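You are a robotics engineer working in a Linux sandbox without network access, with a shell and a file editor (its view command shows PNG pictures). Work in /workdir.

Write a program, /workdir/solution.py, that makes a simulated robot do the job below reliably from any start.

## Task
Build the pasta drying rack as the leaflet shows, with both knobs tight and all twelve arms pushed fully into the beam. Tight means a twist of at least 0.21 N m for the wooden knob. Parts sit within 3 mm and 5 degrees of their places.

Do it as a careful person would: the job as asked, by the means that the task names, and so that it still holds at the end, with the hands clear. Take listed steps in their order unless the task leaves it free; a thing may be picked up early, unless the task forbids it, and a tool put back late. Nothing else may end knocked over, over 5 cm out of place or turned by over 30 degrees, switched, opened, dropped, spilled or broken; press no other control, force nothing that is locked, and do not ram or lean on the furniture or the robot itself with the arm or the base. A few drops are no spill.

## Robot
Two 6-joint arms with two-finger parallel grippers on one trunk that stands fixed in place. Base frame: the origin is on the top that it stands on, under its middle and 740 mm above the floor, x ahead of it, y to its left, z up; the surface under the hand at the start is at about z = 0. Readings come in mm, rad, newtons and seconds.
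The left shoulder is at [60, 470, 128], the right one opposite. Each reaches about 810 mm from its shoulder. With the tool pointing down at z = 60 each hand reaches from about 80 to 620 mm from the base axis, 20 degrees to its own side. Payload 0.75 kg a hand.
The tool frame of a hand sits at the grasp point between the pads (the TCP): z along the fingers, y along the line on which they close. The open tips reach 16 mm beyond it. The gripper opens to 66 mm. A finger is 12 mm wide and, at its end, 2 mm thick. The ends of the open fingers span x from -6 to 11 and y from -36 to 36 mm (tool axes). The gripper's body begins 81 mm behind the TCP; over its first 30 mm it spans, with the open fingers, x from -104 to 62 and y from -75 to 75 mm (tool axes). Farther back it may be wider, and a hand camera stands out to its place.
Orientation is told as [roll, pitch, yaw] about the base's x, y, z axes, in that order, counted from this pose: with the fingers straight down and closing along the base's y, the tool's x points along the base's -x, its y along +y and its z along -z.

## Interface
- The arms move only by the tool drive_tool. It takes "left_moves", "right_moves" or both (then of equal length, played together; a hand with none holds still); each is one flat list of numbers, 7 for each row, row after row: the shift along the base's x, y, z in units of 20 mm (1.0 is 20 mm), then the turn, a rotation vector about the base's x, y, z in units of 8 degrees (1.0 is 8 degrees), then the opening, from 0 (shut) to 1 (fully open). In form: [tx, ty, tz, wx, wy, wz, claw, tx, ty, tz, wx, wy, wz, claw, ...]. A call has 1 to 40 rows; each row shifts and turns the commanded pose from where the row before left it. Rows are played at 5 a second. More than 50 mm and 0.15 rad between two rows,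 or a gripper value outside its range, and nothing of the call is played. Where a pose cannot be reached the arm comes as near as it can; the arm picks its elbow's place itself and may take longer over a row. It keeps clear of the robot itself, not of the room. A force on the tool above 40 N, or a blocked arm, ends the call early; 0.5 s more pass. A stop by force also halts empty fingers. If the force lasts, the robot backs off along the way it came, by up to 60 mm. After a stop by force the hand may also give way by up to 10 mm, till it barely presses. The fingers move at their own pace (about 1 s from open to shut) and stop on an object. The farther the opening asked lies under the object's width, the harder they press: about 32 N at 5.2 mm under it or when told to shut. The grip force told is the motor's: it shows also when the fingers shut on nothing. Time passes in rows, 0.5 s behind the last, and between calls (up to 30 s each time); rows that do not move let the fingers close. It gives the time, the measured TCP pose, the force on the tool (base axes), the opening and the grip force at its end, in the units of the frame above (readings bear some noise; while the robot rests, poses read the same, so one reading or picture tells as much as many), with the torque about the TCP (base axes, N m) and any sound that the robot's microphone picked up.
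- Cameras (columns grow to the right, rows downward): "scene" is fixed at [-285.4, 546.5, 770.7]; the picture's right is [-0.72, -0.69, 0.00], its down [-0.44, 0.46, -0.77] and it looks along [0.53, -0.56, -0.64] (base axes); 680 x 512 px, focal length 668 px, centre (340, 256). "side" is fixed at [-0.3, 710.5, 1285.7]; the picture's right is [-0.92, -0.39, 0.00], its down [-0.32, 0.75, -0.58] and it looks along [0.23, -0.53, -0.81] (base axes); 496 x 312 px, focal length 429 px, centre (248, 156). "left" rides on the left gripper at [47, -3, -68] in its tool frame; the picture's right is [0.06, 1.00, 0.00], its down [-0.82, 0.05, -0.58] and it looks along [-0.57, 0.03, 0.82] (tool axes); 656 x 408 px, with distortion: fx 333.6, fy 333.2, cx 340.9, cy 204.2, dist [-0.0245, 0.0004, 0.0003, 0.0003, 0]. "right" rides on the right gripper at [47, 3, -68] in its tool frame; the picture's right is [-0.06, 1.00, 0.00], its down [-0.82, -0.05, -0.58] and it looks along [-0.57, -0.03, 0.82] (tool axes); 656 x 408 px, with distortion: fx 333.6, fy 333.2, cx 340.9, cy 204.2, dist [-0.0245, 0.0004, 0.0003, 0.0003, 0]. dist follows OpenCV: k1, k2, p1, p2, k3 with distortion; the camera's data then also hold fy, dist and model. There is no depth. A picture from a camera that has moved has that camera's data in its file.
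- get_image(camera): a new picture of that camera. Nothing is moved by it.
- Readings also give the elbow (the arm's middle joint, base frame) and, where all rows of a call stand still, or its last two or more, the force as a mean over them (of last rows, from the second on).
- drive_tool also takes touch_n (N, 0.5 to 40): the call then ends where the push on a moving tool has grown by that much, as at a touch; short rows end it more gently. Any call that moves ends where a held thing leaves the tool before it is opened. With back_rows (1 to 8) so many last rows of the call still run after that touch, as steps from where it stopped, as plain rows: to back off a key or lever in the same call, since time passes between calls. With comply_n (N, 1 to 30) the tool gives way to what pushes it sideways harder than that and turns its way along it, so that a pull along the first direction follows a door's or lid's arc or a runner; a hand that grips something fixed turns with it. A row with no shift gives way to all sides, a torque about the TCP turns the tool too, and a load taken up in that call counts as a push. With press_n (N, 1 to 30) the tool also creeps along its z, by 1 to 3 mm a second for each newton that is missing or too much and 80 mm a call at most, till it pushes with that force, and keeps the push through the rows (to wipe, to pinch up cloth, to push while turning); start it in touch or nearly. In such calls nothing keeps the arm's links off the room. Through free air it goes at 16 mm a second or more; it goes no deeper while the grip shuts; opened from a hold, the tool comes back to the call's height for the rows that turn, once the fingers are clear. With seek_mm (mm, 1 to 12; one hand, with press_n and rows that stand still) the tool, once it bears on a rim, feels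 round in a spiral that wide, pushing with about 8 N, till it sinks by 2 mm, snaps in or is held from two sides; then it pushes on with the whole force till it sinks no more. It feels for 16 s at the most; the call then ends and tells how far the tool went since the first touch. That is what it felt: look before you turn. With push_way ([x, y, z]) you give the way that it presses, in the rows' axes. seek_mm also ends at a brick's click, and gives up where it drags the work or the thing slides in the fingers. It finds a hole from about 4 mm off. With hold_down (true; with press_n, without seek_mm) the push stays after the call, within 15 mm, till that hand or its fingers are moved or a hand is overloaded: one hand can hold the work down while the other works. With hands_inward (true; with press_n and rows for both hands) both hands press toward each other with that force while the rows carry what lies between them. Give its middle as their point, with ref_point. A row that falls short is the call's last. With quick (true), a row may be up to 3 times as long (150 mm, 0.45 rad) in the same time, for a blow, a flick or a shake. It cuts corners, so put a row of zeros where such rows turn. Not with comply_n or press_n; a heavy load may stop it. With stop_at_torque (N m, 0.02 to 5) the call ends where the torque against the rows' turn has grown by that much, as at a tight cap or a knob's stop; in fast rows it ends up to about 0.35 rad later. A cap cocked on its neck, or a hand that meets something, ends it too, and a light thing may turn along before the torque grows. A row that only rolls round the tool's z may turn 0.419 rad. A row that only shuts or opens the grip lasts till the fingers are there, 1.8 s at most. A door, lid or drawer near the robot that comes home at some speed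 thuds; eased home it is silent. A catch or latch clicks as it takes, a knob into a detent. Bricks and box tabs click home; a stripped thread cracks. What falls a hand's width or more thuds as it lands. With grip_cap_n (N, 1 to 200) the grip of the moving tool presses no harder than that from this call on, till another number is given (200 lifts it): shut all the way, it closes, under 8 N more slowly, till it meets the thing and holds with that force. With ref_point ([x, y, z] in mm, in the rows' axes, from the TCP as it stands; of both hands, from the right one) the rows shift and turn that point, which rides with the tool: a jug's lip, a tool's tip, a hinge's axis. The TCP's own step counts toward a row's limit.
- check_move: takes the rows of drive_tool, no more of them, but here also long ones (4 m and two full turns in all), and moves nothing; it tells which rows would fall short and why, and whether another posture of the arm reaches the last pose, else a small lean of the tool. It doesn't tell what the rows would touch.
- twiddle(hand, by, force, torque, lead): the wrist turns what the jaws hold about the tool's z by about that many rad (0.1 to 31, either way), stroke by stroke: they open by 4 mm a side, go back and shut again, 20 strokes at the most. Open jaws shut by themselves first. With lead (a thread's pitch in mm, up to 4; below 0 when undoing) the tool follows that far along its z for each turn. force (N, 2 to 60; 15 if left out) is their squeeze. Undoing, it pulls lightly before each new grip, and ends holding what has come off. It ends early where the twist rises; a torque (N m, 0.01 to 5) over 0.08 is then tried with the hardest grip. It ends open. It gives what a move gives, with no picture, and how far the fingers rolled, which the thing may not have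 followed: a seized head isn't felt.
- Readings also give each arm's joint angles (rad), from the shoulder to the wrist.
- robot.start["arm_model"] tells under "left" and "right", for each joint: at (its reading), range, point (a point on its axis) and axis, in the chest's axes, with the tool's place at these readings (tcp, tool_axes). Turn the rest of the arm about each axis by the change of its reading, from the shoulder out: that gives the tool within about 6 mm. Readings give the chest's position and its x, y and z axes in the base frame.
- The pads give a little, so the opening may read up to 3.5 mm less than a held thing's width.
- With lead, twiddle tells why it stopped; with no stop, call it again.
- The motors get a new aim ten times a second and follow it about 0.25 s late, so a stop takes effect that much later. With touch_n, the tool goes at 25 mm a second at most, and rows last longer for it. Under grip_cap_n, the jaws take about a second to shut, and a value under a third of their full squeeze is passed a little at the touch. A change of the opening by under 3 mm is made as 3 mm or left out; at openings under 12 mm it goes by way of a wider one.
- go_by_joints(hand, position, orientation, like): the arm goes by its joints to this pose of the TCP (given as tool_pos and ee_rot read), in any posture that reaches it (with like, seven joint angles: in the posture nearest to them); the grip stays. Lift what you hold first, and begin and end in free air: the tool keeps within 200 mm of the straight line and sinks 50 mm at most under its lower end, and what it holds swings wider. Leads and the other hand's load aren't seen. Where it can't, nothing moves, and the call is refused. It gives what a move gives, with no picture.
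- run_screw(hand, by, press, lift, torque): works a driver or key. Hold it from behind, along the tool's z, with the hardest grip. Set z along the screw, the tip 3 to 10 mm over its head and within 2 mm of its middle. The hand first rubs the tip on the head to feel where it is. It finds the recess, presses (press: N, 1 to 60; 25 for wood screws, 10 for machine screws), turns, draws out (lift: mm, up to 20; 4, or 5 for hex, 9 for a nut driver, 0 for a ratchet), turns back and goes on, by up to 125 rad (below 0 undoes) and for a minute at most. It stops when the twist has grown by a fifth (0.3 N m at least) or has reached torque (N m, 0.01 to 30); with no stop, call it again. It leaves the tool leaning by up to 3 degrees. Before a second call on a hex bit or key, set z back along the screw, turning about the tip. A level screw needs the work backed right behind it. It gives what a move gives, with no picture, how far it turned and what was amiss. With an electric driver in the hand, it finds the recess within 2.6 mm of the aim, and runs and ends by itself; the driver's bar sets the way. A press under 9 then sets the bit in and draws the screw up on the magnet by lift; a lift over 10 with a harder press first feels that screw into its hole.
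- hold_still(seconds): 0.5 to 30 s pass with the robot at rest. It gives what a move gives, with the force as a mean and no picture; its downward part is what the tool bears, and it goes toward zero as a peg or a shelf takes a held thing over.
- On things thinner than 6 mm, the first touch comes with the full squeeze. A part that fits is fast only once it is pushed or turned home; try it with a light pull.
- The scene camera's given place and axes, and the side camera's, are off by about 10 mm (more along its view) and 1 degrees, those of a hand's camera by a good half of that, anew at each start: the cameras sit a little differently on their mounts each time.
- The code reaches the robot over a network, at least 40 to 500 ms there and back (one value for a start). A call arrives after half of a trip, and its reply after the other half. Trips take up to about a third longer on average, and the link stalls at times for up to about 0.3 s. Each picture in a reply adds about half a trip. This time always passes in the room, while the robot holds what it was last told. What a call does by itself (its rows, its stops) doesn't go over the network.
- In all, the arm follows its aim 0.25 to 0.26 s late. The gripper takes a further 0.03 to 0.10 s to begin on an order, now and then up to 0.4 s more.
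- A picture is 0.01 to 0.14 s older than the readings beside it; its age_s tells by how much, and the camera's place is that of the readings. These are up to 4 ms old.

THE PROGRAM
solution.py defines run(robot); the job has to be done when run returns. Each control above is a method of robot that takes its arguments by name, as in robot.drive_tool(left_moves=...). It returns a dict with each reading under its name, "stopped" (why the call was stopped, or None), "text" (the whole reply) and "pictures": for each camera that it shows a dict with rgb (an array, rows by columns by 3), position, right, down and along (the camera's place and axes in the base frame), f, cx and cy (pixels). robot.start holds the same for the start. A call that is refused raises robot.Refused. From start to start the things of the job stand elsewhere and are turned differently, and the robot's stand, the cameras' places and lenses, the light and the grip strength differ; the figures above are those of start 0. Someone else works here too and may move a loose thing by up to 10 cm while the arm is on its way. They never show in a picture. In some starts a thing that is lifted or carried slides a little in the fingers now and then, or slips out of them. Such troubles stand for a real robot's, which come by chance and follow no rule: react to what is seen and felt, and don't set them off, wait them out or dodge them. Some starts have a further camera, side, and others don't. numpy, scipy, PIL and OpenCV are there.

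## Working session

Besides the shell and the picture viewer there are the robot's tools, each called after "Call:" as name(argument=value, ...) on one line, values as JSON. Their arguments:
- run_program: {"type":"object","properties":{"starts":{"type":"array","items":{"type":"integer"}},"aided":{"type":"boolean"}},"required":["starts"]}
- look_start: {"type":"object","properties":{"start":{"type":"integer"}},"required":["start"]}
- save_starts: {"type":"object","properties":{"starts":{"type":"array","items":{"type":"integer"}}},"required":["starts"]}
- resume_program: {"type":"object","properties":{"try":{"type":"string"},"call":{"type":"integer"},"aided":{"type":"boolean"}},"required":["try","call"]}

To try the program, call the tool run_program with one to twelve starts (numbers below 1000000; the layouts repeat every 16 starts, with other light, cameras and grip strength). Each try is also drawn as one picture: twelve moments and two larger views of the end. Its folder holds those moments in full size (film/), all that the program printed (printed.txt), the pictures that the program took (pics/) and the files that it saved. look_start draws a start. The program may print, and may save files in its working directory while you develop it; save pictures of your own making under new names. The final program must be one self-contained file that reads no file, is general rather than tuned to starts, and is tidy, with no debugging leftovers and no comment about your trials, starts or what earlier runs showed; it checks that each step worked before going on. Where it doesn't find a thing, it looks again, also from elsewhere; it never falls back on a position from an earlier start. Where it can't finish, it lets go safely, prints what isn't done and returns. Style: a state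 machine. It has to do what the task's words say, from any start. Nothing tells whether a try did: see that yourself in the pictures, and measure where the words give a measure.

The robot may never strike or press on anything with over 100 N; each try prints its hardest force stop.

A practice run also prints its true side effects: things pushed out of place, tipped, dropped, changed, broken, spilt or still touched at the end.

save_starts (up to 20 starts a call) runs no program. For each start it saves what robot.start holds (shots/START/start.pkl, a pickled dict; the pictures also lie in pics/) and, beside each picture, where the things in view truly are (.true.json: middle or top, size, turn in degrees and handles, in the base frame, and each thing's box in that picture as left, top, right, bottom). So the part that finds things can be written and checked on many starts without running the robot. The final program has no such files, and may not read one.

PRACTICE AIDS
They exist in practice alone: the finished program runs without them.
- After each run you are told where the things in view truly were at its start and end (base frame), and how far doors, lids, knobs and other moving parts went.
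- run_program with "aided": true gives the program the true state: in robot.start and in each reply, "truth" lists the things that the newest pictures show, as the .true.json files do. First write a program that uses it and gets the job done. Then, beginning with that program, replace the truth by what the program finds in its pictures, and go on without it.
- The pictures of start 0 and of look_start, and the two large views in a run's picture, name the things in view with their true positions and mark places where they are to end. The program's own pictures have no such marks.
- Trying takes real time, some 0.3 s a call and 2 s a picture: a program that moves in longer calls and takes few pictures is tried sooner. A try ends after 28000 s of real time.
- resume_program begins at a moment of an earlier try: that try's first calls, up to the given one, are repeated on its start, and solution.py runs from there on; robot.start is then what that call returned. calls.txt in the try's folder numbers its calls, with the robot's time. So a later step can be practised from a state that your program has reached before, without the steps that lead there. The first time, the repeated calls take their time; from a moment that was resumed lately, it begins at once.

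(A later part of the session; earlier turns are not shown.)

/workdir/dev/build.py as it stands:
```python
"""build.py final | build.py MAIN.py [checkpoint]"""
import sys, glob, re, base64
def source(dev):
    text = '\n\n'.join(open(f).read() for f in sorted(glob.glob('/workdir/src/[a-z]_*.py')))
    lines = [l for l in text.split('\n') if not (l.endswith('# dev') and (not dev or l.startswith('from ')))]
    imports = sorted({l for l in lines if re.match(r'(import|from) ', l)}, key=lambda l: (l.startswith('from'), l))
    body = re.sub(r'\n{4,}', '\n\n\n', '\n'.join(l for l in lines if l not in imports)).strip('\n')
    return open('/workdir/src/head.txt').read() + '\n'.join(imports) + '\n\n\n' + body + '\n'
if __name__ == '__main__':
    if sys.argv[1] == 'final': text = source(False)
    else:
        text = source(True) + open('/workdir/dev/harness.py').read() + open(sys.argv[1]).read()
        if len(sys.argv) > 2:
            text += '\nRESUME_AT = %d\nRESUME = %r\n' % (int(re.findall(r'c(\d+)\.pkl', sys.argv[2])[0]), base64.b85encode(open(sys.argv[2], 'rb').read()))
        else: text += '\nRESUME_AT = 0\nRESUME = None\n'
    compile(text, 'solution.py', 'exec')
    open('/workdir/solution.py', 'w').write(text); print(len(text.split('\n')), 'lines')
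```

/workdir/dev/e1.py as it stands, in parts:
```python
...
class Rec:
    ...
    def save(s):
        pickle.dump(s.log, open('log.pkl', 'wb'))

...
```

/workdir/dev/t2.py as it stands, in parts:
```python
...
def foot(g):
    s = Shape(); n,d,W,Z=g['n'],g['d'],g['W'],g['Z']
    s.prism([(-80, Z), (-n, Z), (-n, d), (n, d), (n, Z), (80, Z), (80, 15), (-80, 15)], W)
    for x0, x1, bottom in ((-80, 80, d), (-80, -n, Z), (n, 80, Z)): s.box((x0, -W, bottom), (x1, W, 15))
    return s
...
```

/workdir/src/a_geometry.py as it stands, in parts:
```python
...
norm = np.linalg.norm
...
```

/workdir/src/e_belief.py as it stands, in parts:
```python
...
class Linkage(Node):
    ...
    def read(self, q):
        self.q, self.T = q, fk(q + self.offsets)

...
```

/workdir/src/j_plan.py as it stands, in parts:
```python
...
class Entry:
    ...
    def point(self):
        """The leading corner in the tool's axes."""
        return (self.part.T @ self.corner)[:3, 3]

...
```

```bash
cd /workdir; sed -n '108,126p' runs/058_start114/calls.txt | awk '{printf "%s:%s%s ", $1,$2,substr($4,1,1)}'; cat > solution.py <<'E'
def run(robot):
    print(robot.start['stopped'], [l for l in robot.start['text'].split('\n') if not l.startswith(('chest', 'truth')) and 'joint' not in l and 'elbow' not in l])
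E
```

```text
108:212.9g 109:216.2d 110:216.4g 111:218.2d 112:218.3g 113:220.2d 114:220.3g 115:221.4d 116:222.4d 117:224.9d 118:225.7d 119:227.9d 120:230.6d 121:230.7g 122:234.8d 123:234.9g 124:245.4d 125:245.5g 126:247.6d 
```

Call:
resume_program(try="058_start114", call=118)

```text
start 114: the program ran to its end; ended at 226 s after 0 calls; force stops 0; side effects: none; picture: runs/060_start114/film.png
truly, at the start (base frame, mm): rack base middle [344.0, -158.0, 15.0], turned 100.0 degrees; cross foot middle [104.0, -86.0, 15.0], turned 11.0 degrees; rack post middle [365.0, -57.0, 15.0], turned -90.0 degrees; cross foot middle [420.0, -339.0, 15.0], turned 14.0 degrees; rack post middle [276.0, -260.0, 15.0], turned -93.0 degrees; rack beam middle [382.0, 79.0, 13.0], turned -91.0 degrees; drying arm middle [280.0, 230.0, 19.0], turned -100.0 degrees; drying arm middle [319.0, 223.0, 19.0], turned -100.0 degrees; drying arm middle [359.0, 216.0, 19.0], turned -100.0 degrees; drying arm middle [398.0, 210.0, 19.0], turned -100.0 degrees; drying arm middle [438.0, 203.0, 19.0], turned -100.0 degrees; drying arm middle [477.0, 196.0, 19.0], turned -100.0 degrees; drying arm middle [252.0, -587.0, 19.0], turned -87.0 degrees; drying arm middle [292.0, -585.0, 19.0], turned -87.0 degrees; drying arm middle [332.0, -583.0, 19.0], turned -87.0 degrees; drying arm middle [372.0, -581.0, 19.0], turned -87.0 degrees
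truly, at the end (base frame, mm): 
None ['clock: 225.7', 'left_tool_pos: [309.4, 532.8, 309.0]', 'left_ee_rot: [-0.005, -0.239, 0.257]', 'left_ft_force: [0.9, 0.6, 0.0]', 'left_mean force: [0.76, 0.44, -0.04]', 'left_torque: [0.02, -0.03, 0.0]', 'left_finger_gap: 65.9', 'left_gripper_force: 0.1', 'right_tool_pos: [422.9, -337.4, 98.4]', 'right_ee_rot: [0.019, 0.018, 0.227]', 'right_ft_force: [-0.7, -0.9, -0.2]', 'right_mean force: [-0.5, -0.43, 0.31]', 'right_torque: [0.02, 0.16, 0.01]', 'right_finger_gap: 0.0', 'right_gripper_force: 17.3']
```

```bash
cd /workdir; python3 dev/build.py final
```

```text
2609 lines
```

```bash
cd /workdir; python3 - <<'E'
L=[l.split() for l in open('runs/058_start114/calls.txt')]
a=''.join('p' if l[3]=='get_image' else 'D' for l in L)
import re
cuts=[0]+[m.start() for m in re.finditer('DpDpDp',a) if m.start()>470]+[len(a)]
for i,j in zip(cuts[1:],cuts[2:]):
    print(i+1,re.sub(r'D{3,}',lambda m:'%d'%len(m[0]),a[i:j]))
E
```

```text
483 DpDpDp4ppDpp7pp7p9p8p9p8p8p11p33p11pDpD
623 DpDpDp4ppDpp6ppDppDppDpp4
659 DpDpDpDp5ppDpp7ppDppDppDpp4
699 DpDpDpDp5ppDpp6ppDppDppDpp4
738 DpDpDpDp4ppDpp5ppDppDppDppDpp4
778 DpDpDpDp5ppDpp7ppDppDppDpp4
818 DpDpDpDp4ppDpp5ppDppDppDpp5pD
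858 DpDpDp5ppDpp5ppDppDppDppDpp4
897 DpDpDpDp5ppDpp6ppDppDppDppDpp5pD
942 DpDpDp4ppDpp6ppDppDppDpp5pD
981 DpDpDp5ppDpp6ppDppDppDpp4
1018 DpDpDpDp5ppDpp7ppDppDppDpp4
1058 DpDpDpDp5ppDpp6ppDppDppDpp5pD
1100 DpDpDp
1106 DpDpDpD
1113 DpDpDp
1119 DpDpDpD
```

```bash
cd /workdir; cat > solution.py <<'E'
def run(robot):
    print(robot.start['stopped'], [l for l in robot.start['text'].split('\n') if not l.startswith(('chest', 'truth', 'left')) and 'joint' not in l and 'elbow' not in l])
E
```

```text
(no output)
```

Call:
resume_program(try="058_start114", call=117)

```text
start 114: the program ran to its end; ended at 225 s after 0 calls; force stops 0; side effects: none; picture: runs/061_start114/film.png
truly, at the start (base frame, mm): rack base middle [344.0, -158.0, 15.0], turned 100.0 degrees; cross foot middle [104.0, -86.0, 15.0], turned 11.0 degrees; rack post middle [365.0, -57.0, 15.0], turned -90.0 degrees; cross foot middle [420.0, -339.0, 15.0], turned 14.0 degrees; rack post middle [276.0, -260.0, 15.0], turned -93.0 degrees; rack beam middle [382.0, 79.0, 13.0], turned -91.0 degrees; drying arm middle [280.0, 230.0, 19.0], turned -100.0 degrees; drying arm middle [319.0, 223.0, 19.0], turned -100.0 degrees; drying arm middle [359.0, 216.0, 19.0], turned -100.0 degrees; drying arm middle [398.0, 210.0, 19.0], turned -100.0 degrees; drying arm middle [438.0, 203.0, 19.0], turned -100.0 degrees; drying arm middle [477.0, 196.0, 19.0], turned -100.0 degrees; drying arm middle [252.0, -587.0, 19.0], turned -87.0 degrees; drying arm middle [292.0, -585.0, 19.0], turned -87.0 degrees; drying arm middle [332.0, -583.0, 19.0], turned -87.0 degrees; drying arm middle [372.0, -581.0, 19.0], turned -87.0 degrees
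truly, at the end (base frame, mm): 
stopped in row 7 (right hand): the held thing left the tool; the commanded pose is now the measured one ['clock: 224.9', 'right_tool_pos: [422.8, -337.4, 98.5]', 'right_ee_rot: [0.019, 0.017, 0.227]', 'right_ft_force: [-0.1, 0.1, 0.5]', 'right_torque: [0.02, 0.16, -0.03]', 'right_finger_gap: 0.0', 'right_gripper_force: 17.2', 'stopped in row 7 (right hand): the held thing left the tool; the commanded pose is now the measured one']
```

```bash
cd /workdir; python3 dev/build.py final; sed -n '116,125p' runs/059_start114/calls.txt | awk '{printf "%s:%s%s ", $1,$2,substr($4,1,1)}'; grep -l "stopped\|force on\|above 40" runs/05[1-4]_start*/notes.txt | head
```

```text
2609 lines
116:238.3g 117:241.8d 118:242.0g 119:243.9d 120:244.0g 121:245.9d 122:246.0g 123:247.1d 124:248.3d 125:250.4d runs/051_start70/notes.txt
runs/051_start72/notes.txt
runs/051_start76/notes.txt
runs/052_start84/notes.txt
runs/052_start89/notes.txt
runs/052_start90/notes.txt
runs/054_start100/notes.txt
runs/054_start92/notes.txt
```

```bash
cd /workdir; awk 'NR>=164 && NR<=181 {printf "%s:%.1f%s ", $1,$2-p,substr($4,1,1)} {p=$2}' runs/058_start114/calls.txt; echo; sed -n '/^143 STATE fasten/,/^153 STATE/p' runs/059_start114/notes.txt | grep -E "drive_tool|picture" | cut -c1-110; python3 - <<'E'
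import glob,re
import numpy as np
F=[]
for f in glob.glob('/workdir/runs/05[1249]_start*/notes.txt'):
    for m in re.finditer(r'STATE fasten foot.*?STATE check',open(f).read(),re.S):
        F.append(max(np.linalg.norm(eval(x)) for x in re.findall(r' F(\[.*?\])',m[0])))
print(len(F),np.percentile(F,[10,50,90,97,100]).round(1))
E
```

```text
164:1.2d 165:1.0d 166:1.6d 167:1.5d 168:0.1g 169:1.6d 170:1.4d 171:3.3d 172:4.6d 173:0.8d 174:2.1d 175:3.6d 176:3.9d 177:0.1g 178:5.5d 179:0.1g 180:5.2d 181:4.0d 
144 drive_tool {'right_moves': 1} t282.7 p[237.6, -172.7, 52.2] F[1.5, 2.5, -3.4] M[0.11, -0.09, 0.01] gap29.2
145 drive_tool {'right_moves': 1} t283.7 p[237.6, -172.7, 52.3] F[2.3, 1.9, -2.2] M[0.17, -0.15, -0.01] gap44.
146 drive_tool {'right_moves': 5} t285.3 p[238.1, -173.1, 92.3] F[1.1, 0.4, -5.9] M[0.21, -0.18, -0.03] gap44.
147 drive_tool {'right_moves': 1} t286.2 p[237.4, -171.1, 91.8] F[0.9, 0.9, 1.7] M[-0.02, 0.13, -0.01] gap44.0
148 picture right
149 drive_tool {'right_moves': 1} t288.0 p[236.8, -171.1, 91.6] F[1.2, 2.4, 3.5] M[-0.22, 0.01, 0.03] gap14.1 
150 drive_tool {'right_moves': 4} t289.4 p[238.6, -172.2, 68.8] F[-0.2, 0.5, 5.0] M[-0.29, 0.13, 0.03] gap14.1
151 drive_tool {'right_moves': 11} t292.2 p[236.8, -175.5, 48.0] F[-3.1, -4.0, 28.4] M[-0.41, -0.04, -0.01] ga
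152 drive_tool {'right_moves': 7} t294.2 p[238.3, -172.9, 69.8] F[0.4, 1.4, -7.3] M[0.3, -0.13, -0.07] gap14.1
153 drive_tool {'right_moves': 4} t295.7 p[236.5, -171.7, 89.0] F[1.9, 1.4, -7.8] M[0.35, -0.11, -0.06] gap14.
72 [22.4 24.9 29.  36.  38.1]
```

```bash
cd /workdir; cat > solution.py <<'E'
def run(robot):
    print(robot.start['stopped'], [l for l in robot.start['text'].split('\n') if 'tool_pos' in l or 'ft_force' in l or 'gap' in l])
E
```

```text
(no output)
```

Call:
resume_program(try="058_start114", call=171)

```text
start 114: the program ran to its end; ended at 323 s after 0 calls; force stops 1, the hardest at 46 N; side effects: pr foot1 is still touched; picture: runs/062_start114/film.png
truly, at the start (base frame, mm): rack base middle [344.0, -158.0, 15.0], turned 100.0 degrees; cross foot middle [104.0, -86.0, 15.0], turned 11.0 degrees; rack post middle [365.0, -57.0, 15.0], turned -90.0 degrees; cross foot middle [420.0, -339.0, 15.0], turned 14.0 degrees; rack post middle [276.0, -260.0, 15.0], turned -93.0 degrees; rack beam middle [382.0, 79.0, 13.0], turned -91.0 degrees; drying arm middle [280.0, 230.0, 19.0], turned -100.0 degrees; drying arm middle [319.0, 223.0, 19.0], turned -100.0 degrees; drying arm middle [359.0, 216.0, 19.0], turned -100.0 degrees; drying arm middle [398.0, 210.0, 19.0], turned -100.0 degrees; drying arm middle [438.0, 203.0, 19.0], turned -100.0 degrees; drying arm middle [477.0, 196.0, 19.0], turned -100.0 degrees; drying arm middle [252.0, -587.0, 19.0], turned -87.0 degrees; drying arm middle [292.0, -585.0, 19.0], turned -87.0 degrees; drying arm middle [332.0, -583.0, 19.0], turned -87.0 degrees; drying arm middle [372.0, -581.0, 19.0], turned -87.0 degrees
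truly, at the end (base frame, mm): rack base middle [344.0, -158.0, 15.0], turned 100.0 degrees; cross foot middle [448.0, -139.0, 15.0], turned -80.0 degrees; rack post middle [203.0, 13.0, 15.0], turned 60.0 degrees; cross foot middle [242.0, -176.0, 15.0], turned 100.0 degrees; rack post middle [118.0, -174.0, 15.0], turned -180.0 degrees; rack beam middle [382.0, 79.0, 13.0], turned -91.0 degrees; drying arm middle [280.0, 230.0, 19.0], turned -100.0 degrees; drying arm middle [319.0, 223.0, 19.0], turned -100.0 degrees; drying arm middle [359.0, 216.0, 19.0], turned -100.0 degrees; drying arm middle [398.0, 210.0, 19.0], turned -100.0 degrees; drying arm middle [438.0, 203.0, 19.0], turned -100.0 degrees; drying arm middle [477.0, 196.0, 19.0], turned -100.0 degrees; drying arm middle [252.0, -587.0, 19.0], turned -87.0 degrees; drying arm middle [292.0, -585.0, 19.0], turned -87.0 degrees; drying arm middle [332.0, -583.0, 19.0], turned -87.0 degrees; drying arm middle [372.0, -581.0, 19.0], turned -87.0 degrees
stopped in row 13 (right hand): the force on the tool passed its limit at 46 N (the readings are from after the stop); the commanded pose is now the measured one ['left_tool_pos: [244.9, -66.4, 86.9]', 'left_ft_force: [-1.2, 2.9, -1.6]', 'left_finger_gap: 65.9', 'right_tool_pos: [241.3, -184.4, 51.4]', 'right_ft_force: [2.0, -0.7, 4.4]', 'right_finger_gap: 14.8']
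```

```bash
cd /workdir; python3 dev/build.py final
```

```text
2609 lines
```

```bash
cd /workdir; python3 dev/build.py final; cp solution.py tmp/final_063.py; cp -r src tmp/src_063; diff tmp/final_058.py solution.py | grep -c '^[<>]'; grep -nE "note\(|# dev|pickle|open\(" solution.py | head
```

```text
2609 lines
12
```

Call:
run_program(starts=[116,117,118,119,120,121,122,123,124,125,126,127])

```text
start 116: the program ran to its end; ended at 2323 s after 1257 calls; force stops 0; side effects: none; picture: runs/063_start116/film.png
truly, at the start (base frame, mm): rack base middle [386.0, -146.0, 15.0], turned -91.0 degrees; cross foot middle [216.0, -222.0, 15.0], turned 88.0 degrees; rack post middle [316.0, -27.0, 15.0], turned -90.0 degrees; cross foot middle [389.0, -346.0, 15.0], turned 32.0 degrees; rack post middle [382.0, -234.0, 15.0], turned -87.0 degrees; rack beam middle [221.0, 88.0, 13.0], turned -108.0 degrees; drying arm middle [299.0, 244.0, 19.0], turned -90.0 degrees; drying arm middle [339.0, 244.0, 19.0], turned -90.0 degrees; drying arm middle [379.0, 244.0, 19.0], turned -90.0 degrees; drying arm middle [419.0, 244.0, 19.0], turned -90.0 degrees; drying arm middle [459.0, 244.0, 19.0], turned -90.0 degrees; drying arm middle [499.0, 244.0, 19.0], turned -90.0 degrees; drying arm middle [254.0, -571.0, 19.0], turned -77.0 degrees; drying arm middle [293.0, -562.0, 19.0], turned -77.0 degrees; drying arm middle [332.0, -553.0, 19.0], turned -77.0 degrees; drying arm middle [371.0, -544.0, 19.0], turned -77.0 degrees
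truly, at the end (base frame, mm): rack base middle [238.0, -84.0, 15.0], turned -85.0 degrees; cross foot middle [134.0, -94.0, 15.0], turned 95.0 degrees; rack post middle [193.0, -88.0, 139.0], turned -85.0 degrees; cross foot middle [343.0, -75.0, 15.0], turned -85.0 degrees; rack post middle [284.0, -80.0, 139.0], turned 5.0 degrees; rack beam middle [238.0, -85.0, 243.0], turned 95.0 degrees; drying arm middle [254.0, -5.0, 239.0], turned -85.0 degrees; drying arm middle [209.0, -10.0, 239.0], turned -86.0 degrees; drying arm middle [163.0, -13.0, 239.0], turned -86.0 degrees; drying arm middle [118.0, -18.0, 239.0], turned -85.0 degrees; drying arm middle [345.0, 3.0, 239.0], turned -84.0 degrees; drying arm middle [300.0, -2.0, 239.0], turned 95.0 degrees; drying arm middle [359.0, -151.0, 239.0], turned 95.0 degrees; drying arm middle [314.0, -155.0, 239.0], turned 95.0 degrees; drying arm middle [269.0, -159.0, 239.0], turned 96.0 degrees; drying arm middle [176.0, -168.0, 239.0], turned 95.0 degrees
Trouble in state fetch: the arm is not where it was
Trouble in state insert: the arm is not where it should be
The rack is built, with the knobs at 0.30 and 0.32 N m.

start 117: the program ran to its end; ended at 1841 s after 1212 calls; force stops 0; side effects: none; picture: runs/063_start117/film.png
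truly, at the start (base frame, mm): rack base middle [253.0, -182.0, 15.0], turned 87.0 degrees; cross foot middle [137.0, -57.0, 15.0], turned -178.0 degrees; rack post middle [367.0, -66.0, 15.0], turned -95.0 degrees; cross foot middle [296.0, -375.0, 15.0], turned 173.0 degrees; rack post middle [315.0, -305.0, 15.0], turned -85.0 degrees; rack beam middle [371.0, 89.0, 13.0], turned -96.0 degrees; drying arm middle [287.0, 218.0, 19.0], turned -91.0 degrees; drying arm middle [327.0, 218.0, 19.0], turned -91.0 degrees; drying arm middle [367.0, 217.0, 19.0], turned -91.0 degrees; drying arm middle [407.0, 216.0, 19.0], turned -91.0 degrees; drying arm middle [447.0, 215.0, 19.0], turned -91.0 degrees; drying arm middle [487.0, 214.0, 19.0], turned -91.0 degrees; drying arm middle [275.0, -533.0, 19.0], turned -91.0 degrees; drying arm middle [315.0, -534.0, 19.0], turned -91.0 degrees; drying arm middle [355.0, -535.0, 19.0], turned -91.0 degrees; drying arm middle [395.0, -536.0, 19.0], turned -91.0 degrees
truly, at the end (base frame, mm): rack base middle [237.0, -92.0, 15.0], turned 95.0 degrees; cross foot middle [342.0, -83.0, 15.0], turned -85.0 degrees; rack post middle [191.0, -96.0, 139.0], turned -85.0 degrees; cross foot middle [133.0, -100.0, 15.0], turned -85.0 degrees; rack post middle [283.0, -88.0, 139.0], turned 5.0 degrees; rack beam middle [238.0, -92.0, 243.0], turned 96.0 degrees; drying arm middle [343.0, -3.0, 239.0], turned -84.0 degrees; drying arm middle [297.0, -8.0, 239.0], turned -84.0 degrees; drying arm middle [206.0, -18.0, 239.0], turned -84.0 degrees; drying arm middle [161.0, -22.0, 239.0], turned -84.0 degrees; drying arm middle [115.0, -27.0, 239.0], turned -84.0 degrees; drying arm middle [252.0, -13.0, 239.0], turned -84.0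 degrees; drying arm middle [359.0, -157.0, 239.0], turned 95.0 degrees; drying arm middle [315.0, -161.0, 239.0], turned 96.0 degrees; drying arm middle [268.0, -166.0, 239.0], turned 96.0 degrees; drying arm middle [222.0, -171.0, 239.0], turned 96.0 degrees
Trouble in state set_aside: the knob is not where it was
Trouble in state insert: the arm does not go in
The rack is built, with the knobs at 0.30 and 0.32 N m.

start 118: the program ran to its end; ended at 1786 s after 1198 calls; force stops 0; side effects: none; picture: runs/063_start118/film.png
truly, at the start (base frame, mm): rack base middle [363.0, -162.0, 15.0], turned -82.0 degrees; cross foot middle [583.0, 211.0, 15.0], turned 84.0 degrees; rack post middle [314.0, -27.0, 15.0], turned -109.0 degrees; cross foot middle [398.0, -340.0, 15.0], turned -177.0 degrees; rack post middle [317.0, -272.0, 15.0], turned -93.0 degrees; rack beam middle [128.0, 135.0, 13.0], turned -174.0 degrees; drying arm middle [282.0, 164.0, 19.0], turned -84.0 degrees; drying arm middle [322.0, 168.0, 19.0], turned -84.0 degrees; drying arm middle [362.0, 172.0, 19.0], turned -84.0 degrees; drying arm middle [401.0, 176.0, 19.0], turned -84.0 degrees; drying arm middle [441.0, 180.0, 19.0], turned -84.0 degrees; drying arm middle [481.0, 184.0, 19.0], turned -84.0 degrees; drying arm middle [346.0, -502.0, 19.0], turned -99.0 degrees; drying arm middle [385.0, -508.0, 19.0], turned -99.0 degrees; drying arm middle [425.0, -514.0, 19.0], turned -99.0 degrees; drying arm middle [464.0, -520.0, 19.0], turned -99.0 degrees
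truly, at the end (base frame, mm): rack base middle [231.0, -95.0, 15.0], turned -82.0 degrees; cross foot middle [127.0, -108.0, 15.0], turned 98.0 degrees; rack post middle [185.0, -101.0, 139.0], turned -83.0 degrees; cross foot middle [335.0, -81.0, 15.0], turned 98.0 degrees; rack post middle [276.0, -89.0, 139.0], turned 8.0 degrees; rack beam middle [231.0, -95.0, 243.0], turned 97.0 degrees; drying arm middle [336.0, -4.0, 239.0], turned -84.0 degrees; drying arm middle [289.0, -10.0, 239.0], turned -83.0 degrees; drying arm middle [243.0, -16.0, 239.0], turned -83.0 degrees; drying arm middle [198.0, -21.0, 239.0], turned -83.0 degrees; drying arm middle [107.0, -32.0, 239.0], turned -83.0 degrees; drying arm middle [154.0, -27.0, 239.0], turned -83.0 degrees; drying arm middle [354.0, -158.0, 239.0], turned 97.0 degrees; drying arm middle [264.0, -169.0, 239.0], turned 98.0 degrees; drying arm middle [173.0, -180.0, 241.0], turned 99.0 degrees; drying arm middle [126.0, -185.0, 239.0], turned 97.0 degrees
Trouble in state insert: the arm does not go in
The rack is built, with the knobs at 0.38 and 0.33 N m.

start 119: the program ran to its end; ended at 1728 s after 1070 calls; force stops 0; side effects: none; picture: runs/063_start119/film.png
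truly, at the start (base frame, mm): rack base middle [299.0, -156.0, 15.0], turned -107.0 degrees; cross foot middle [132.0, 234.0, 15.0], turned -123.0 degrees; rack post middle [379.0, -46.0, 15.0], turned -88.0 degrees; cross foot middle [222.0, -358.0, 15.0], turned 178.0 degrees; rack post middle [340.0, -268.0, 15.0], turned -87.0 degrees; rack beam middle [624.0, 205.0, 13.0], turned -5.0 degrees; drying arm middle [257.0, 189.0, 19.0], turned -92.0 degrees; drying arm middle [297.0, 187.0, 19.0], turned -92.0 degrees; drying arm middle [337.0, 186.0, 19.0], turned -92.0 degrees; drying arm middle [377.0, 184.0, 19.0], turned -92.0 degrees; drying arm middle [417.0, 182.0, 19.0], turned -92.0 degrees; drying arm middle [457.0, 181.0, 19.0], turned -92.0 degrees; drying arm middle [231.0, -476.0, 19.0], turned -111.0 degrees; drying arm middle [268.0, -491.0, 19.0], turned -111.0 degrees; drying arm middle [305.0, -505.0, 19.0], turned -111.0 degrees; drying arm middle [343.0, -519.0, 19.0], turned -111.0 degrees
truly, at the end (base frame, mm): rack base middle [236.0, -87.0, 15.0], turned -86.0 degrees; cross foot middle [132.0, -94.0, 15.0], turned 94.0 degrees; rack post middle [190.0, -90.0, 139.0], turned -177.0 degrees; cross foot middle [341.0, -80.0, 15.0], turned -86.0 degrees; rack post middle [282.0, -84.0, 139.0], turned 4.0 degrees; rack beam middle [237.0, -87.0, 243.0], turned -85.0 degrees; drying arm middle [344.0, -1.0, 239.0], turned -85.0 degrees; drying arm middle [298.0, -4.0, 239.0], turned -84.0 degrees; drying arm middle [253.0, -8.0, 239.0], turned -85.0 degrees; drying arm middle [206.0, -12.0, 239.0], turned -85.0 degrees; drying arm middle [162.0, -16.0, 239.0], turned -86.0 degrees; drying arm middle [116.0, -19.0, 239.0], turned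 -85.0 degrees; drying arm middle [356.0, -155.0, 239.0], turned -86.0 degrees; drying arm middle [311.0, -158.0, 239.0], turned 95.0 degrees; drying arm middle [265.0, -162.0, 239.0], turned 94.0 degrees; drying arm middle [221.0, -166.0, 239.0], turned 95.0 degrees
The rack is built, with the knobs at 0.29 and 0.29 N m.

start 120: the program ran to its end; ended at 1717 s after 1074 calls; force stops 0; side effects: none; picture: runs/063_start120/film.png
truly, at the start (base frame, mm): rack base middle [202.0, -143.0, 15.0], turned -98.0 degrees; cross foot middle [399.0, -144.0, 15.0], turned -109.0 degrees; rack post middle [329.0, -2.0, 15.0], turned -90.0 degrees; cross foot middle [381.0, -386.0, 15.0], turned -22.0 degrees; rack post middle [315.0, -271.0, 15.0], turned -89.0 degrees; rack beam middle [287.0, 68.0, 13.0], turned 97.0 degrees; drying arm middle [169.0, 235.0, 19.0], turned -85.0 degrees; drying arm middle [209.0, 238.0, 19.0], turned -85.0 degrees; drying arm middle [249.0, 241.0, 19.0], turned -85.0 degrees; drying arm middle [288.0, 245.0, 19.0], turned -85.0 degrees; drying arm middle [328.0, 248.0, 19.0], turned -85.0 degrees; drying arm middle [368.0, 252.0, 19.0], turned -85.0 degrees; drying arm middle [202.0, -530.0, 19.0], turned -94.0 degrees; drying arm middle [242.0, -533.0, 19.0], turned -94.0 degrees; drying arm middle [282.0, -535.0, 19.0], turned -94.0 degrees; drying arm middle [322.0, -538.0, 19.0], turned -94.0 degrees
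truly, at the end (base frame, mm): rack base middle [231.0, -83.0, 15.0], turned -86.0 degrees; cross foot middle [126.0, -91.0, 15.0], turned -86.0 degrees; rack post middle [276.0, -79.0, 139.0], turned -176.0 degrees; cross foot middle [336.0, -75.0, 15.0], turned 94.0 degrees; rack post middle [185.0, -86.0, 139.0], turned -86.0 degrees; rack beam middle [231.0, -83.0, 243.0], turned 94.0 degrees; drying arm middle [342.0, 3.0, 239.0], turned -87.0 degrees; drying arm middle [293.0, -1.0, 239.0], turned -85.0 degrees; drying arm middle [248.0, -4.0, 239.0], turned -86.0 degrees; drying arm middle [201.0, -8.0, 239.0], turned -85.0 degrees; drying arm middle [156.0, -11.0, 239.0], turned -86.0 degrees; drying arm middle [110.0, -15.0, 239.0], turned -85.0 degrees; drying arm middle [351.0, -151.0, 239.0], turned 94.0 degrees; drying arm middle [306.0, -155.0, 239.0], turned 95.0 degrees; drying arm middle [260.0, -158.0, 239.0], turned 95.0 degrees; drying arm middle [213.0, -162.0, 239.0], turned 94.0 degrees
The rack is built, with the knobs at 0.33 and 0.29 N m.

start 121: the program ran to its end; ended at 1767 s after 1116 calls; force stops 0; side effects: none; picture: runs/063_start121/film.png
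truly, at the start (base frame, mm): rack base middle [375.0, -184.0, 15.0], turned -85.0 degrees; cross foot middle [346.0, 25.0, 15.0], turned -4.0 degrees; rack post middle [362.0, -64.0, 15.0], turned -84.0 degrees; cross foot middle [291.0, -345.0, 15.0], turned 177.0 degrees; rack post middle [341.0, -280.0, 15.0], turned -85.0 degrees; rack beam middle [149.0, 96.0, 13.0], turned -164.0 degrees; drying arm middle [312.0, 236.0, 19.0], turned -85.0 degrees; drying arm middle [352.0, 239.0, 19.0], turned -85.0 degrees; drying arm middle [392.0, 243.0, 19.0], turned -85.0 degrees; drying arm middle [432.0, 246.0, 19.0], turned -85.0 degrees; drying arm middle [472.0, 250.0, 19.0], turned -85.0 degrees; drying arm middle [512.0, 253.0, 19.0], turned -85.0 degrees; drying arm middle [284.0, -480.0, 19.0], turned -119.0 degrees; drying arm middle [319.0, -499.0, 19.0], turned -119.0 degrees; drying arm middle [354.0, -518.0, 19.0], turned -119.0 degrees; drying arm middle [389.0, -538.0, 19.0], turned -119.0 degrees
truly, at the end (base frame, mm): rack base middle [237.0, -85.0, 15.0], turned -86.0 degrees; cross foot middle [132.0, -93.0, 15.0], turned -86.0 degrees; rack post middle [191.0, -88.0, 139.0], turned 4.0 degrees; cross foot middle [342.0, -77.0, 15.0], turned 94.0 degrees; rack post middle [282.0, -81.0, 139.0], turned 4.0 degrees; rack beam middle [237.0, -85.0, 243.0], turned 95.0 degrees; drying arm middle [254.0, -7.0, 239.0], turned -86.0 degrees; drying arm middle [209.0, -10.0, 239.0], turned -86.0 degrees; drying arm middle [163.0, -14.0, 239.0], turned -86.0 degrees; drying arm middle [116.0, -17.0, 239.0], turned -85.0 degrees; drying arm middle [300.0, -3.0, 239.0], turned 94.0 degrees; drying arm middle [348.0, 1.0, 239.0], turned 93.0 degrees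; drying arm middle [357.0, -153.0, 239.0], turned 94.0 degrees; drying arm middle [313.0, -157.0, 239.0], turned 95.0 degrees; drying arm middle [266.0, -160.0, 239.0], turned 94.0 degrees; drying arm middle [221.0, -164.0, 239.0], turned 95.0 degrees
The rack is built, with the knobs at 0.29 and 0.29 N m.

start 122: the program ran to its end; ended at 2033 s after 1149 calls; force stops 0; side effects: none; picture: runs/063_start122/film.png
truly, at the start (base frame, mm): rack base middle [388.0, -146.0, 15.0], turned -83.0 degrees; cross foot middle [149.0, -191.0, 15.0], turned -101.0 degrees; rack post middle [379.0, -52.0, 15.0], turned -90.0 degrees; cross foot middle [333.0, -446.0, 15.0], turned 8.0 degrees; rack post middle [376.0, -314.0, 15.0], turned -87.0 degrees; rack beam middle [263.0, 27.0, 13.0], turned -97.0 degrees; drying arm middle [362.0, 179.0, 19.0], turned -73.0 degrees; drying arm middle [400.0, 190.0, 19.0], turned -73.0 degrees; drying arm middle [439.0, 202.0, 19.0], turned -73.0 degrees; drying arm middle [477.0, 214.0, 19.0], turned -73.0 degrees; drying arm middle [515.0, 225.0, 19.0], turned -73.0 degrees; drying arm middle [553.0, 237.0, 19.0], turned -73.0 degrees; drying arm middle [196.0, -568.0, 19.0], turned -94.0 degrees; drying arm middle [236.0, -570.0, 19.0], turned -94.0 degrees; drying arm middle [276.0, -573.0, 19.0], turned -94.0 degrees; drying arm middle [316.0, -576.0, 19.0], turned -94.0 degrees
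truly, at the end (base frame, mm): rack base middle [240.0, -86.0, 15.0], turned -84.0 degrees; cross foot middle [345.0, -76.0, 15.0], turned 96.0 degrees; rack post middle [286.0, -81.0, 139.0], turned 6.0 degrees; cross foot middle [136.0, -97.0, 15.0], turned 96.0 degrees; rack post middle [195.0, -91.0, 139.0], turned -84.0 degrees; rack beam middle [241.0, -87.0, 243.0], turned -84.0 degrees; drying arm middle [302.0, -3.0, 239.0], turned -84.0 degrees; drying arm middle [255.0, -8.0, 239.0], turned -84.0 degrees; drying arm middle [210.0, -12.0, 239.0], turned -84.0 degrees; drying arm middle [164.0, -17.0, 239.0], turned -84.0 degrees; drying arm middle [119.0, -21.0, 239.0], turned -84.0 degrees; drying arm middle [346.0, 2.0, 239.0], turned -84.0 degrees; drying arm middle [363.0, -152.0, 239.0], turned 96.0 degrees; drying arm middle [317.0, -157.0, 239.0], turned 96.0 degrees; drying arm middle [272.0, -161.0, 239.0], turned 96.0 degrees; drying arm middle [227.0, -166.0, 239.0], turned 97.0 degrees
The rack is built, with the knobs at 0.30 and 0.30 N m.

start 123: the program ran to its end; ended at 1919 s after 1122 calls; force stops 0; side effects: none; picture: runs/063_start123/film.png
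truly, at the start (base frame, mm): rack base middle [385.0, -155.0, 15.0], turned -99.0 degrees; cross foot middle [404.0, 1.0, 15.0], turned 5.0 degrees; rack post middle [402.0, -58.0, 15.0], turned -89.0 degrees; cross foot middle [378.0, -393.0, 15.0], turned 178.0 degrees; rack post middle [346.0, -297.0, 15.0], turned -94.0 degrees; rack beam middle [374.0, 71.0, 13.0], turned -95.0 degrees; drying arm middle [356.0, 202.0, 19.0], turned -76.0 degrees; drying arm middle [394.0, 211.0, 19.0], turned -76.0 degrees; drying arm middle [433.0, 221.0, 19.0], turned -76.0 degrees; drying arm middle [472.0, 230.0, 19.0], turned -76.0 degrees; drying arm middle [511.0, 240.0, 19.0], turned -76.0 degrees; drying arm middle [550.0, 249.0, 19.0], turned -76.0 degrees; drying arm middle [225.0, -559.0, 19.0], turned -73.0 degrees; drying arm middle [263.0, -547.0, 19.0], turned -73.0 degrees; drying arm middle [302.0, -535.0, 19.0], turned -73.0 degrees; drying arm middle [340.0, -523.0, 19.0], turned -73.0 degrees
truly, at the end (base frame, mm): rack base middle [236.0, -84.0, 15.0], turned -85.0 degrees; cross foot middle [132.0, -94.0, 15.0], turned -85.0 degrees; rack post middle [191.0, -88.0, 139.0], turned -85.0 degrees; cross foot middle [341.0, -74.0, 15.0], turned -85.0 degrees; rack post middle [282.0, -79.0, 139.0], turned 5.0 degrees; rack beam middle [237.0, -84.0, 243.0], turned 96.0 degrees; drying arm middle [296.0, 1.0, 239.0], turned -83.0 degrees; drying arm middle [251.0, -4.0, 239.0], turned -84.0 degrees; drying arm middle [206.0, -9.0, 239.0], turned -84.0 degrees; drying arm middle [160.0, -15.0, 239.0], turned -84.0 degrees; drying arm middle [114.0, -20.0, 239.0], turned -83.0 degrees; drying arm middle [343.0, 5.0, 239.0], turned -84.0 degrees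; drying arm middle [361.0, -148.0, 240.0], turned 97.0 degrees; drying arm middle [313.0, -153.0, 239.0], turned 96.0 degrees; drying arm middle [268.0, -158.0, 239.0], turned 96.0 degrees; drying arm middle [222.0, -163.0, 239.0], turned 96.0 degrees
The rack is built, with the knobs at 0.29 and 0.29 N m.

start 124: the program ran to its end; ended at 403 s after 229 calls; force stops 9, the hardest at 60 N; side effects: pr post0 is still touched; pr post1 is still touched; picture: runs/063_start124/film.png
truly, at the start (base frame, mm): rack base middle [303.0, -198.0, 15.0], turned 107.0 degrees; cross foot middle [229.0, 72.0, 15.0], turned 23.0 degrees; rack post middle [341.0, -39.0, 15.0], turned -88.0 degrees; cross foot middle [272.0, -369.0, 15.0], turned 4.0 degrees; rack post middle [379.0, -308.0, 15.0], turned -90.0 degrees; rack beam middle [110.0, 93.0, 13.0], turned -2.0 degrees; drying arm middle [337.0, 229.0, 19.0], turned -100.0 degrees; drying arm middle [376.0, 221.0, 19.0], turned -100.0 degrees; drying arm middle [415.0, 214.0, 19.0], turned -100.0 degrees; drying arm middle [455.0, 207.0, 19.0], turned -100.0 degrees; drying arm middle [494.0, 200.0, 19.0], turned -100.0 degrees; drying arm middle [533.0, 193.0, 19.0], turned -100.0 degrees; drying arm middle [413.0, -527.0, 19.0], turned -98.0 degrees; drying arm middle [452.0, -533.0, 19.0], turned -98.0 degrees; drying arm middle [492.0, -538.0, 19.0], turned -98.0 degrees; drying arm middle [532.0, -544.0, 19.0], turned -98.0 degrees
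truly, at the end (base frame, mm): rack base middle [333.0, -62.0, 15.0], turned 1.0 degrees; cross foot middle [332.0, 43.0, 15.0], turned -179.0 degrees; rack post middle [342.0, -26.0, 159.0], turned -87.0 degrees; cross foot middle [334.0, -167.0, 15.0], turned -179.0 degrees; rack post middle [333.0, -111.0, 139.0], turned -89.0 degrees; rack beam middle [110.0, 93.0, 13.0], turned -2.0 degrees; drying arm middle [337.0, 229.0, 19.0], turned -100.0 degrees; drying arm middle [376.0, 221.0, 19.0], turned -100.0 degrees; drying arm middle [415.0, 214.0, 19.0], turned -100.0 degrees; drying arm middle [455.0, 207.0, 19.0], turned -100.0 degrees; drying arm middle [494.0, 200.0, 19.0], turned -100.0 degrees; drying arm middle [533.0, 193.0, 19.0], turned -100.0 degrees; drying arm middle [413.0, -527.0, 19.0], turned -98.0 degrees; drying arm middle [452.0, -533.0, 19.0], turned -98.0 degrees; drying arm middle [492.0, -538.0, 19.0], turned -98.0 degrees; drying arm middle [532.0, -544.0, 19.0], turned -98.0 degrees
Trouble in state fetch: the post is not where it was
Trouble in state insert: the base is not where it should be
Trouble in state recover: stopped in row 40 (right hand): the force on the tool passed its limit at 50 N (the readings are from after the stop); the commanded pose is now the measured one
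Trouble in state recover: stopped in row 4 (right hand): the force on the tool passed its limit at 60 N (the readings are from after the stop); the commanded pose is now the measured one
Trouble in state recover: stopped in row 3 (right hand): the force on the tool passed its limit at 40 N (the readings are from after the stop); the commanded pose is now the measured one
Trouble in state recover: stopped in row 4 (right hand): the force on the tool passed its limit at 59 N (the readings are from after the stop); the commanded pose is now the measured one
Trouble in state recover: stopped in row 4 (right hand): the force on the tool passed its limit at 55 N (the readings are from after the stop); the commanded pose is now the measured one
Trouble in state recover: stopped in row 4 (right hand): the force on the tool passed its limit at 50 N (the readings are from after the stop); the commanded pose is now the measured one
Trouble in state recover: stopped in row 4 (right hand): the force on the tool passed its limit at 59 N (the readings are from after the stop); the commanded pose is now the measured one
The right hand is not clear yet: stopped in row 6 (right hand): the force on the tool passed its limit at 49 N (the readings are from after the stop); the commanded pose is now the measured one.
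The right hand is not clear yet: stopped in row 4 (right hand): the force on the tool passed its limit at 49 N (the readings are from after the stop); the commanded pose is now the measured one.
Given up, since stopped in row 4 (right hand): the force on the tool passed its limit at 59 N (the readings are from after the stop); the commanded pose is now the measured one. Not fitted: 1 x post, 1 x beam, 2 x knob, 12 x arm.

start 125: the program ran to its end; ended at 1791 s after 1229 calls; force stops 0; side effects: none; picture: runs/063_start125/film.png
truly, at the start (base frame, mm): rack base middle [363.0, -169.0, 15.0], turned -87.0 degrees; cross foot middle [297.0, -1.0, 15.0], turned 174.0 degrees; rack post middle [373.0, -64.0, 15.0], turned -92.0 degrees; cross foot middle [353.0, -252.0, 15.0], turned 173.0 degrees; rack post middle [327.0, -332.0, 15.0], turned -100.0 degrees; rack beam middle [122.0, -64.0, 13.0], turned 174.0 degrees; drying arm middle [291.0, 161.0, 19.0], turned -74.0 degrees; drying arm middle [330.0, 172.0, 19.0], turned -74.0 degrees; drying arm middle [368.0, 182.0, 19.0], turned -74.0 degrees; drying arm middle [407.0, 193.0, 19.0], turned -74.0 degrees; drying arm middle [445.0, 204.0, 19.0], turned -74.0 degrees; drying arm middle [484.0, 215.0, 19.0], turned -74.0 degrees; drying arm middle [289.0, -607.0, 19.0], turned -86.0 degrees; drying arm middle [329.0, -604.0, 19.0], turned -86.0 degrees; drying arm middle [369.0, -602.0, 19.0], turned -86.0 degrees; drying arm middle [409.0, -599.0, 19.0], turned -86.0 degrees
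truly, at the end (base frame, mm): rack base middle [237.0, -88.0, 15.0], turned -86.0 degrees; cross foot middle [342.0, -80.0, 15.0], turned -86.0 degrees; rack post middle [283.0, -85.0, 139.0], turned 4.0 degrees; cross foot middle [133.0, -97.0, 15.0], turned 94.0 degrees; rack post middle [192.0, -92.0, 139.0], turned -86.0 degrees; rack beam middle [238.0, -89.0, 243.0], turned -85.0 degrees; drying arm middle [346.0, -3.0, 239.0], turned -85.0 degrees; drying arm middle [299.0, -7.0, 239.0], turned -85.0 degrees; drying arm middle [254.0, -10.0, 239.0], turned -85.0 degrees; drying arm middle [208.0, -14.0, 239.0], turned -85.0 degrees; drying arm middle [163.0, -18.0, 239.0], turned -85.0 degrees; drying arm middle [116.0, -22.0, 239.0], turned -85.0 degrees; drying arm middle [358.0, -157.0, 239.0], turned 94.0 degrees; drying arm middle [312.0, -160.0, 239.0], turned 93.0 degrees; drying arm middle [267.0, -164.0, 239.0], turned 95.0 degrees; drying arm middle [221.0, -168.0, 239.0], turned 94.0 degrees
Trouble in state insert: the beam does not go in
The rack is built, with the knobs at 0.30 and 0.27 N m.

start 126: the program ran to its end; ended at 1729 s after 1102 calls; force stops 0; side effects: none; picture: runs/063_start126/film.png
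truly, at the start (base frame, mm): rack base middle [316.0, -107.0, 15.0], turned 100.0 degrees; cross foot middle [282.0, 63.0, 15.0], turned -5.0 degrees; rack post middle [367.0, -6.0, 15.0], turned -91.0 degrees; cross foot middle [331.0, -336.0, 15.0], turned -3.0 degrees; rack post middle [379.0, -258.0, 15.0], turned -90.0 degrees; rack beam middle [301.0, 152.0, 13.0], turned 90.0 degrees; drying arm middle [262.0, 286.0, 19.0], turned -92.0 degrees; drying arm middle [302.0, 284.0, 19.0], turned -92.0 degrees; drying arm middle [342.0, 283.0, 19.0], turned -92.0 degrees; drying arm middle [382.0, 281.0, 19.0], turned -92.0 degrees; drying arm middle [421.0, 279.0, 19.0], turned -92.0 degrees; drying arm middle [461.0, 278.0, 19.0], turned -92.0 degrees; drying arm middle [253.0, -504.0, 19.0], turned -100.0 degrees; drying arm middle [293.0, -511.0, 19.0], turned -100.0 degrees; drying arm middle [332.0, -517.0, 19.0], turned -100.0 degrees; drying arm middle [372.0, -524.0, 19.0], turned -100.0 degrees
truly, at the end (base frame, mm): rack base middle [231.0, -92.0, 15.0], turned 96.0 degrees; cross foot middle [127.0, -103.0, 15.0], turned -84.0 degrees; rack post middle [185.0, -96.0, 139.0], turned -84.0 degrees; cross foot middle [336.0, -81.0, 15.0], turned -84.0 degrees; rack post middle [276.0, -87.0, 139.0], turned 6.0 degrees; rack beam middle [231.0, -92.0, 243.0], turned -84.0 degrees; drying arm middle [338.0, -4.0, 239.0], turned 96.0 degrees; drying arm middle [291.0, -8.0, 239.0], turned 96.0 degrees; drying arm middle [246.0, -13.0, 239.0], turned 96.0 degrees; drying arm middle [154.0, -22.0, 239.0], turned 96.0 degrees; drying arm middle [109.0, -27.0, 239.0], turned 96.0 degrees; drying arm middle [200.0, -18.0, 239.0], turned 96.0 degrees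; drying arm middle [353.0, -157.0, 239.0], turned 95.0 degrees; drying arm middle [307.0, -162.0, 239.0], turned 96.0 degrees; drying arm middle [262.0, -167.0, 239.0], turned 96.0 degrees; drying arm middle [217.0, -171.0, 239.0], turned 96.0 degrees
Trouble in state fasten: stopped in row 2 (right hand): the held thing left the tool; the commanded pose is now the measured one
The rack is built, with the knobs at 0.28 and 0.29 N m.

start 127: the program ran to its end; ended at 1703 s after 1143 calls; force stops 0; side effects: none; picture: runs/063_start127/film.png
truly, at the start (base frame, mm): rack base middle [368.0, -148.0, 15.0], turned -95.0 degrees; cross foot middle [358.0, 1.0, 15.0], turned -1.0 degrees; rack post middle [383.0, -58.0, 15.0], turned -85.0 degrees; cross foot middle [118.0, -298.0, 15.0], turned 135.0 degrees; rack post middle [381.0, -309.0, 15.0], turned -101.0 degrees; rack beam middle [188.0, 91.0, 13.0], turned -4.0 degrees; drying arm middle [361.0, 143.0, 19.0], turned -62.0 degrees; drying arm middle [396.0, 161.0, 19.0], turned -62.0 degrees; drying arm middle [431.0, 180.0, 19.0], turned -62.0 degrees; drying arm middle [467.0, 199.0, 19.0], turned -62.0 degrees; drying arm middle [502.0, 218.0, 19.0], turned -62.0 degrees; drying arm middle [537.0, 236.0, 19.0], turned -62.0 degrees; drying arm middle [229.0, -513.0, 19.0], turned -76.0 degrees; drying arm middle [268.0, -503.0, 19.0], turned -76.0 degrees; drying arm middle [307.0, -493.0, 19.0], turned -76.0 degrees; drying arm middle [345.0, -483.0, 19.0], turned -76.0 degrees
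truly, at the end (base frame, mm): rack base middle [230.0, -83.0, 15.0], turned -85.0 degrees; cross foot middle [335.0, -73.0, 15.0], turned 95.0 degrees; rack post middle [184.0, -87.0, 139.0], turned -85.0 degrees; cross foot middle [125.0, -93.0, 15.0], turned 95.0 degrees; rack post middle [275.0, -78.0, 139.0], turned 5.0 degrees; rack beam middle [230.0, -83.0, 243.0], turned 96.0 degrees; drying arm middle [335.0, 6.0, 239.0], turned -84.0 degrees; drying arm middle [290.0, 1.0, 239.0], turned -84.0 degrees; drying arm middle [244.0, -4.0, 239.0], turned -83.0 degrees; drying arm middle [199.0, -9.0, 239.0], turned -84.0 degrees; drying arm middle [153.0, -14.0, 239.0], turned -84.0 degrees; drying arm middle [108.0, -18.0, 239.0], turned -84.0 degrees; drying arm middle [353.0, -147.0, 240.0], turned 97.0 degrees; drying arm middle [308.0, -152.0, 239.0], turned 97.0 degrees; drying arm middle [261.0, -157.0, 239.0], turned 96.0 degrees; drying arm middle [215.0, -162.0, 239.0], turned -84.0 degrees
The rack is built, with the knobs at 0.38 and 0.30 N m.
```

View /workdir/runs/063_start124/film.png

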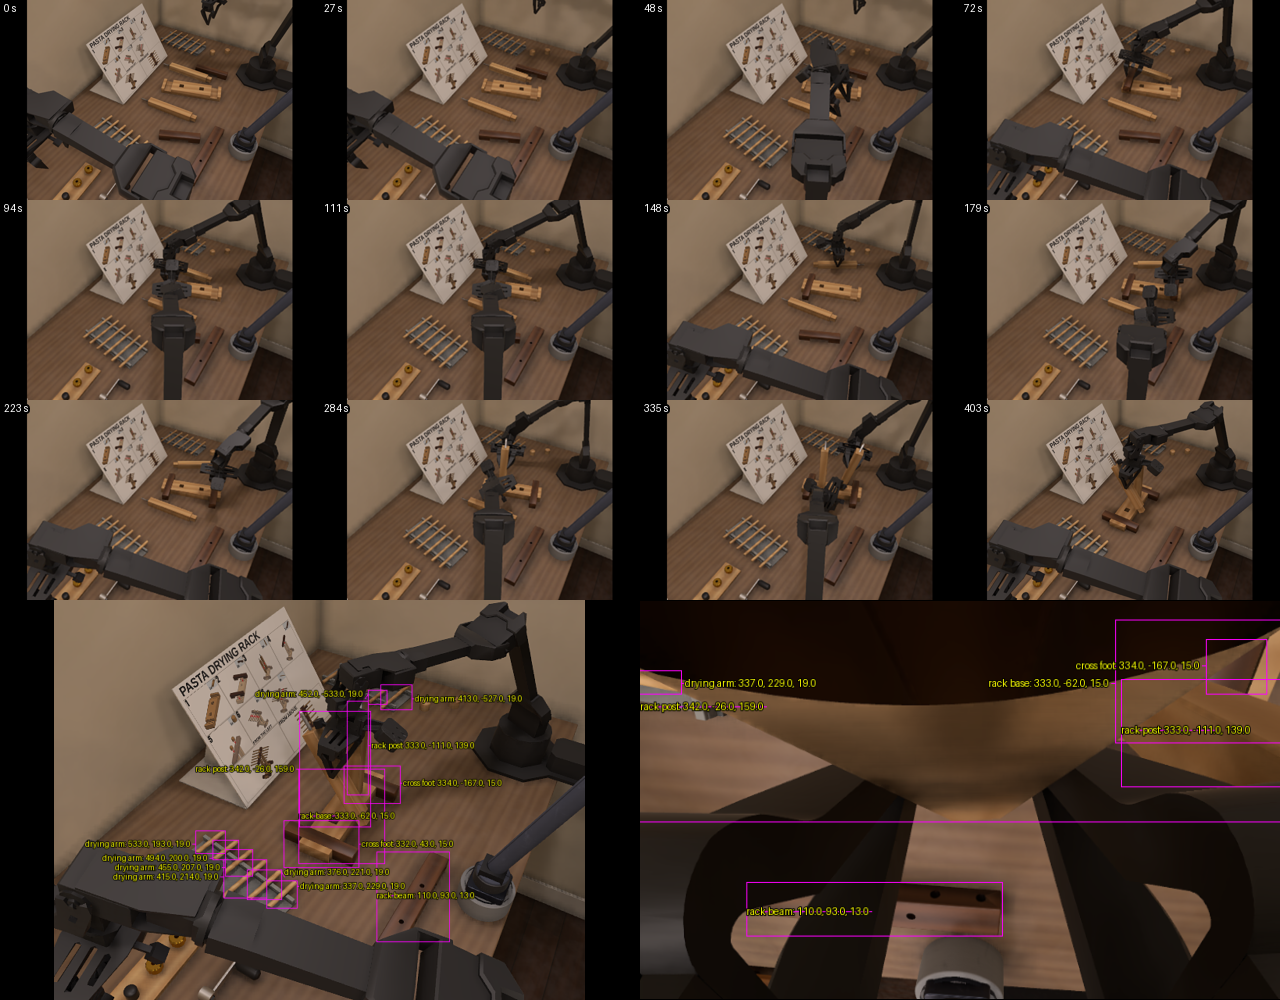

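```bash
cd /workdir; cmp solution.py tmp/final_063.py && echo same; ls runs/063_start124; ls runs/063_start124/pics | grep -v json | tail -22 | tr '\n' ' '; echo; awk 'NR>=170 {printf "%s:%.0f%s ", $1,$2,substr($4,1,1)}' runs/063_start124/calls.txt
```

```text
same
calls.txt
film
film.png
pics
printed.txt
solution.py
181_left.png 182_right.png 184_left.png 185_right.png 190_left.png 191_right.png 197_left.png 198_right.png 203_left.png 208_right.png 210_right.png 212_right.png 221_left.png 222_right.png 224_left.png 225_right.png 229_left.png 230_right.png 233_left.png 234_right.png 236_left.png 237_right.png 
170:295g 171:300d 172:309d 173:310d 174:310g 175:312d 176:312g 177:314d 178:314g 179:315d 180:316d 181:318d 182:327d 183:329d 184:335d 185:335g 186:335g 187:337d 188:337g 189:337g 190:339d 191:341d 192:346d 193:346g 194:346g 195:348d 196:349d 197:349g 198:349g 199:352d 200:352g 201:352g 202:358d 203:358d 204:360d 205:369d 206:370d 207:372d 208:373d 209:374d 210:376d 211:377d 212:378d 213:380d 214:381d 215:382d 216:384d 217:386d 218:386d 219:388d 220:390d 221:390d 222:393d 223:394d 224:395d 225:397d 226:399d 227:400d 228:401d 229:403d 
```

```bash
cd /workdir; python3 - <<'E'
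from PIL import Image, ImageDraw
n=['224_left','229_left','233_left','236_left','225_right','230_right','234_right','237_right']
W=Image.new('RGB',(4*440,2*274))
for i,s in enumerate(n):
    im=Image.open(f'runs/063_start124/pics/{s}.png').convert('RGB').resize((440,274),Image.LANCZOS).point(lambda v:int(255*(v/255)**.7))
    ImageDraw.Draw(im).text((4,4),s,fill=(255,255,0)); W.paste(im,(i%4*440,i//4*274))
W.save('tmp/m124.png')
E
```

```text
(no output)
```

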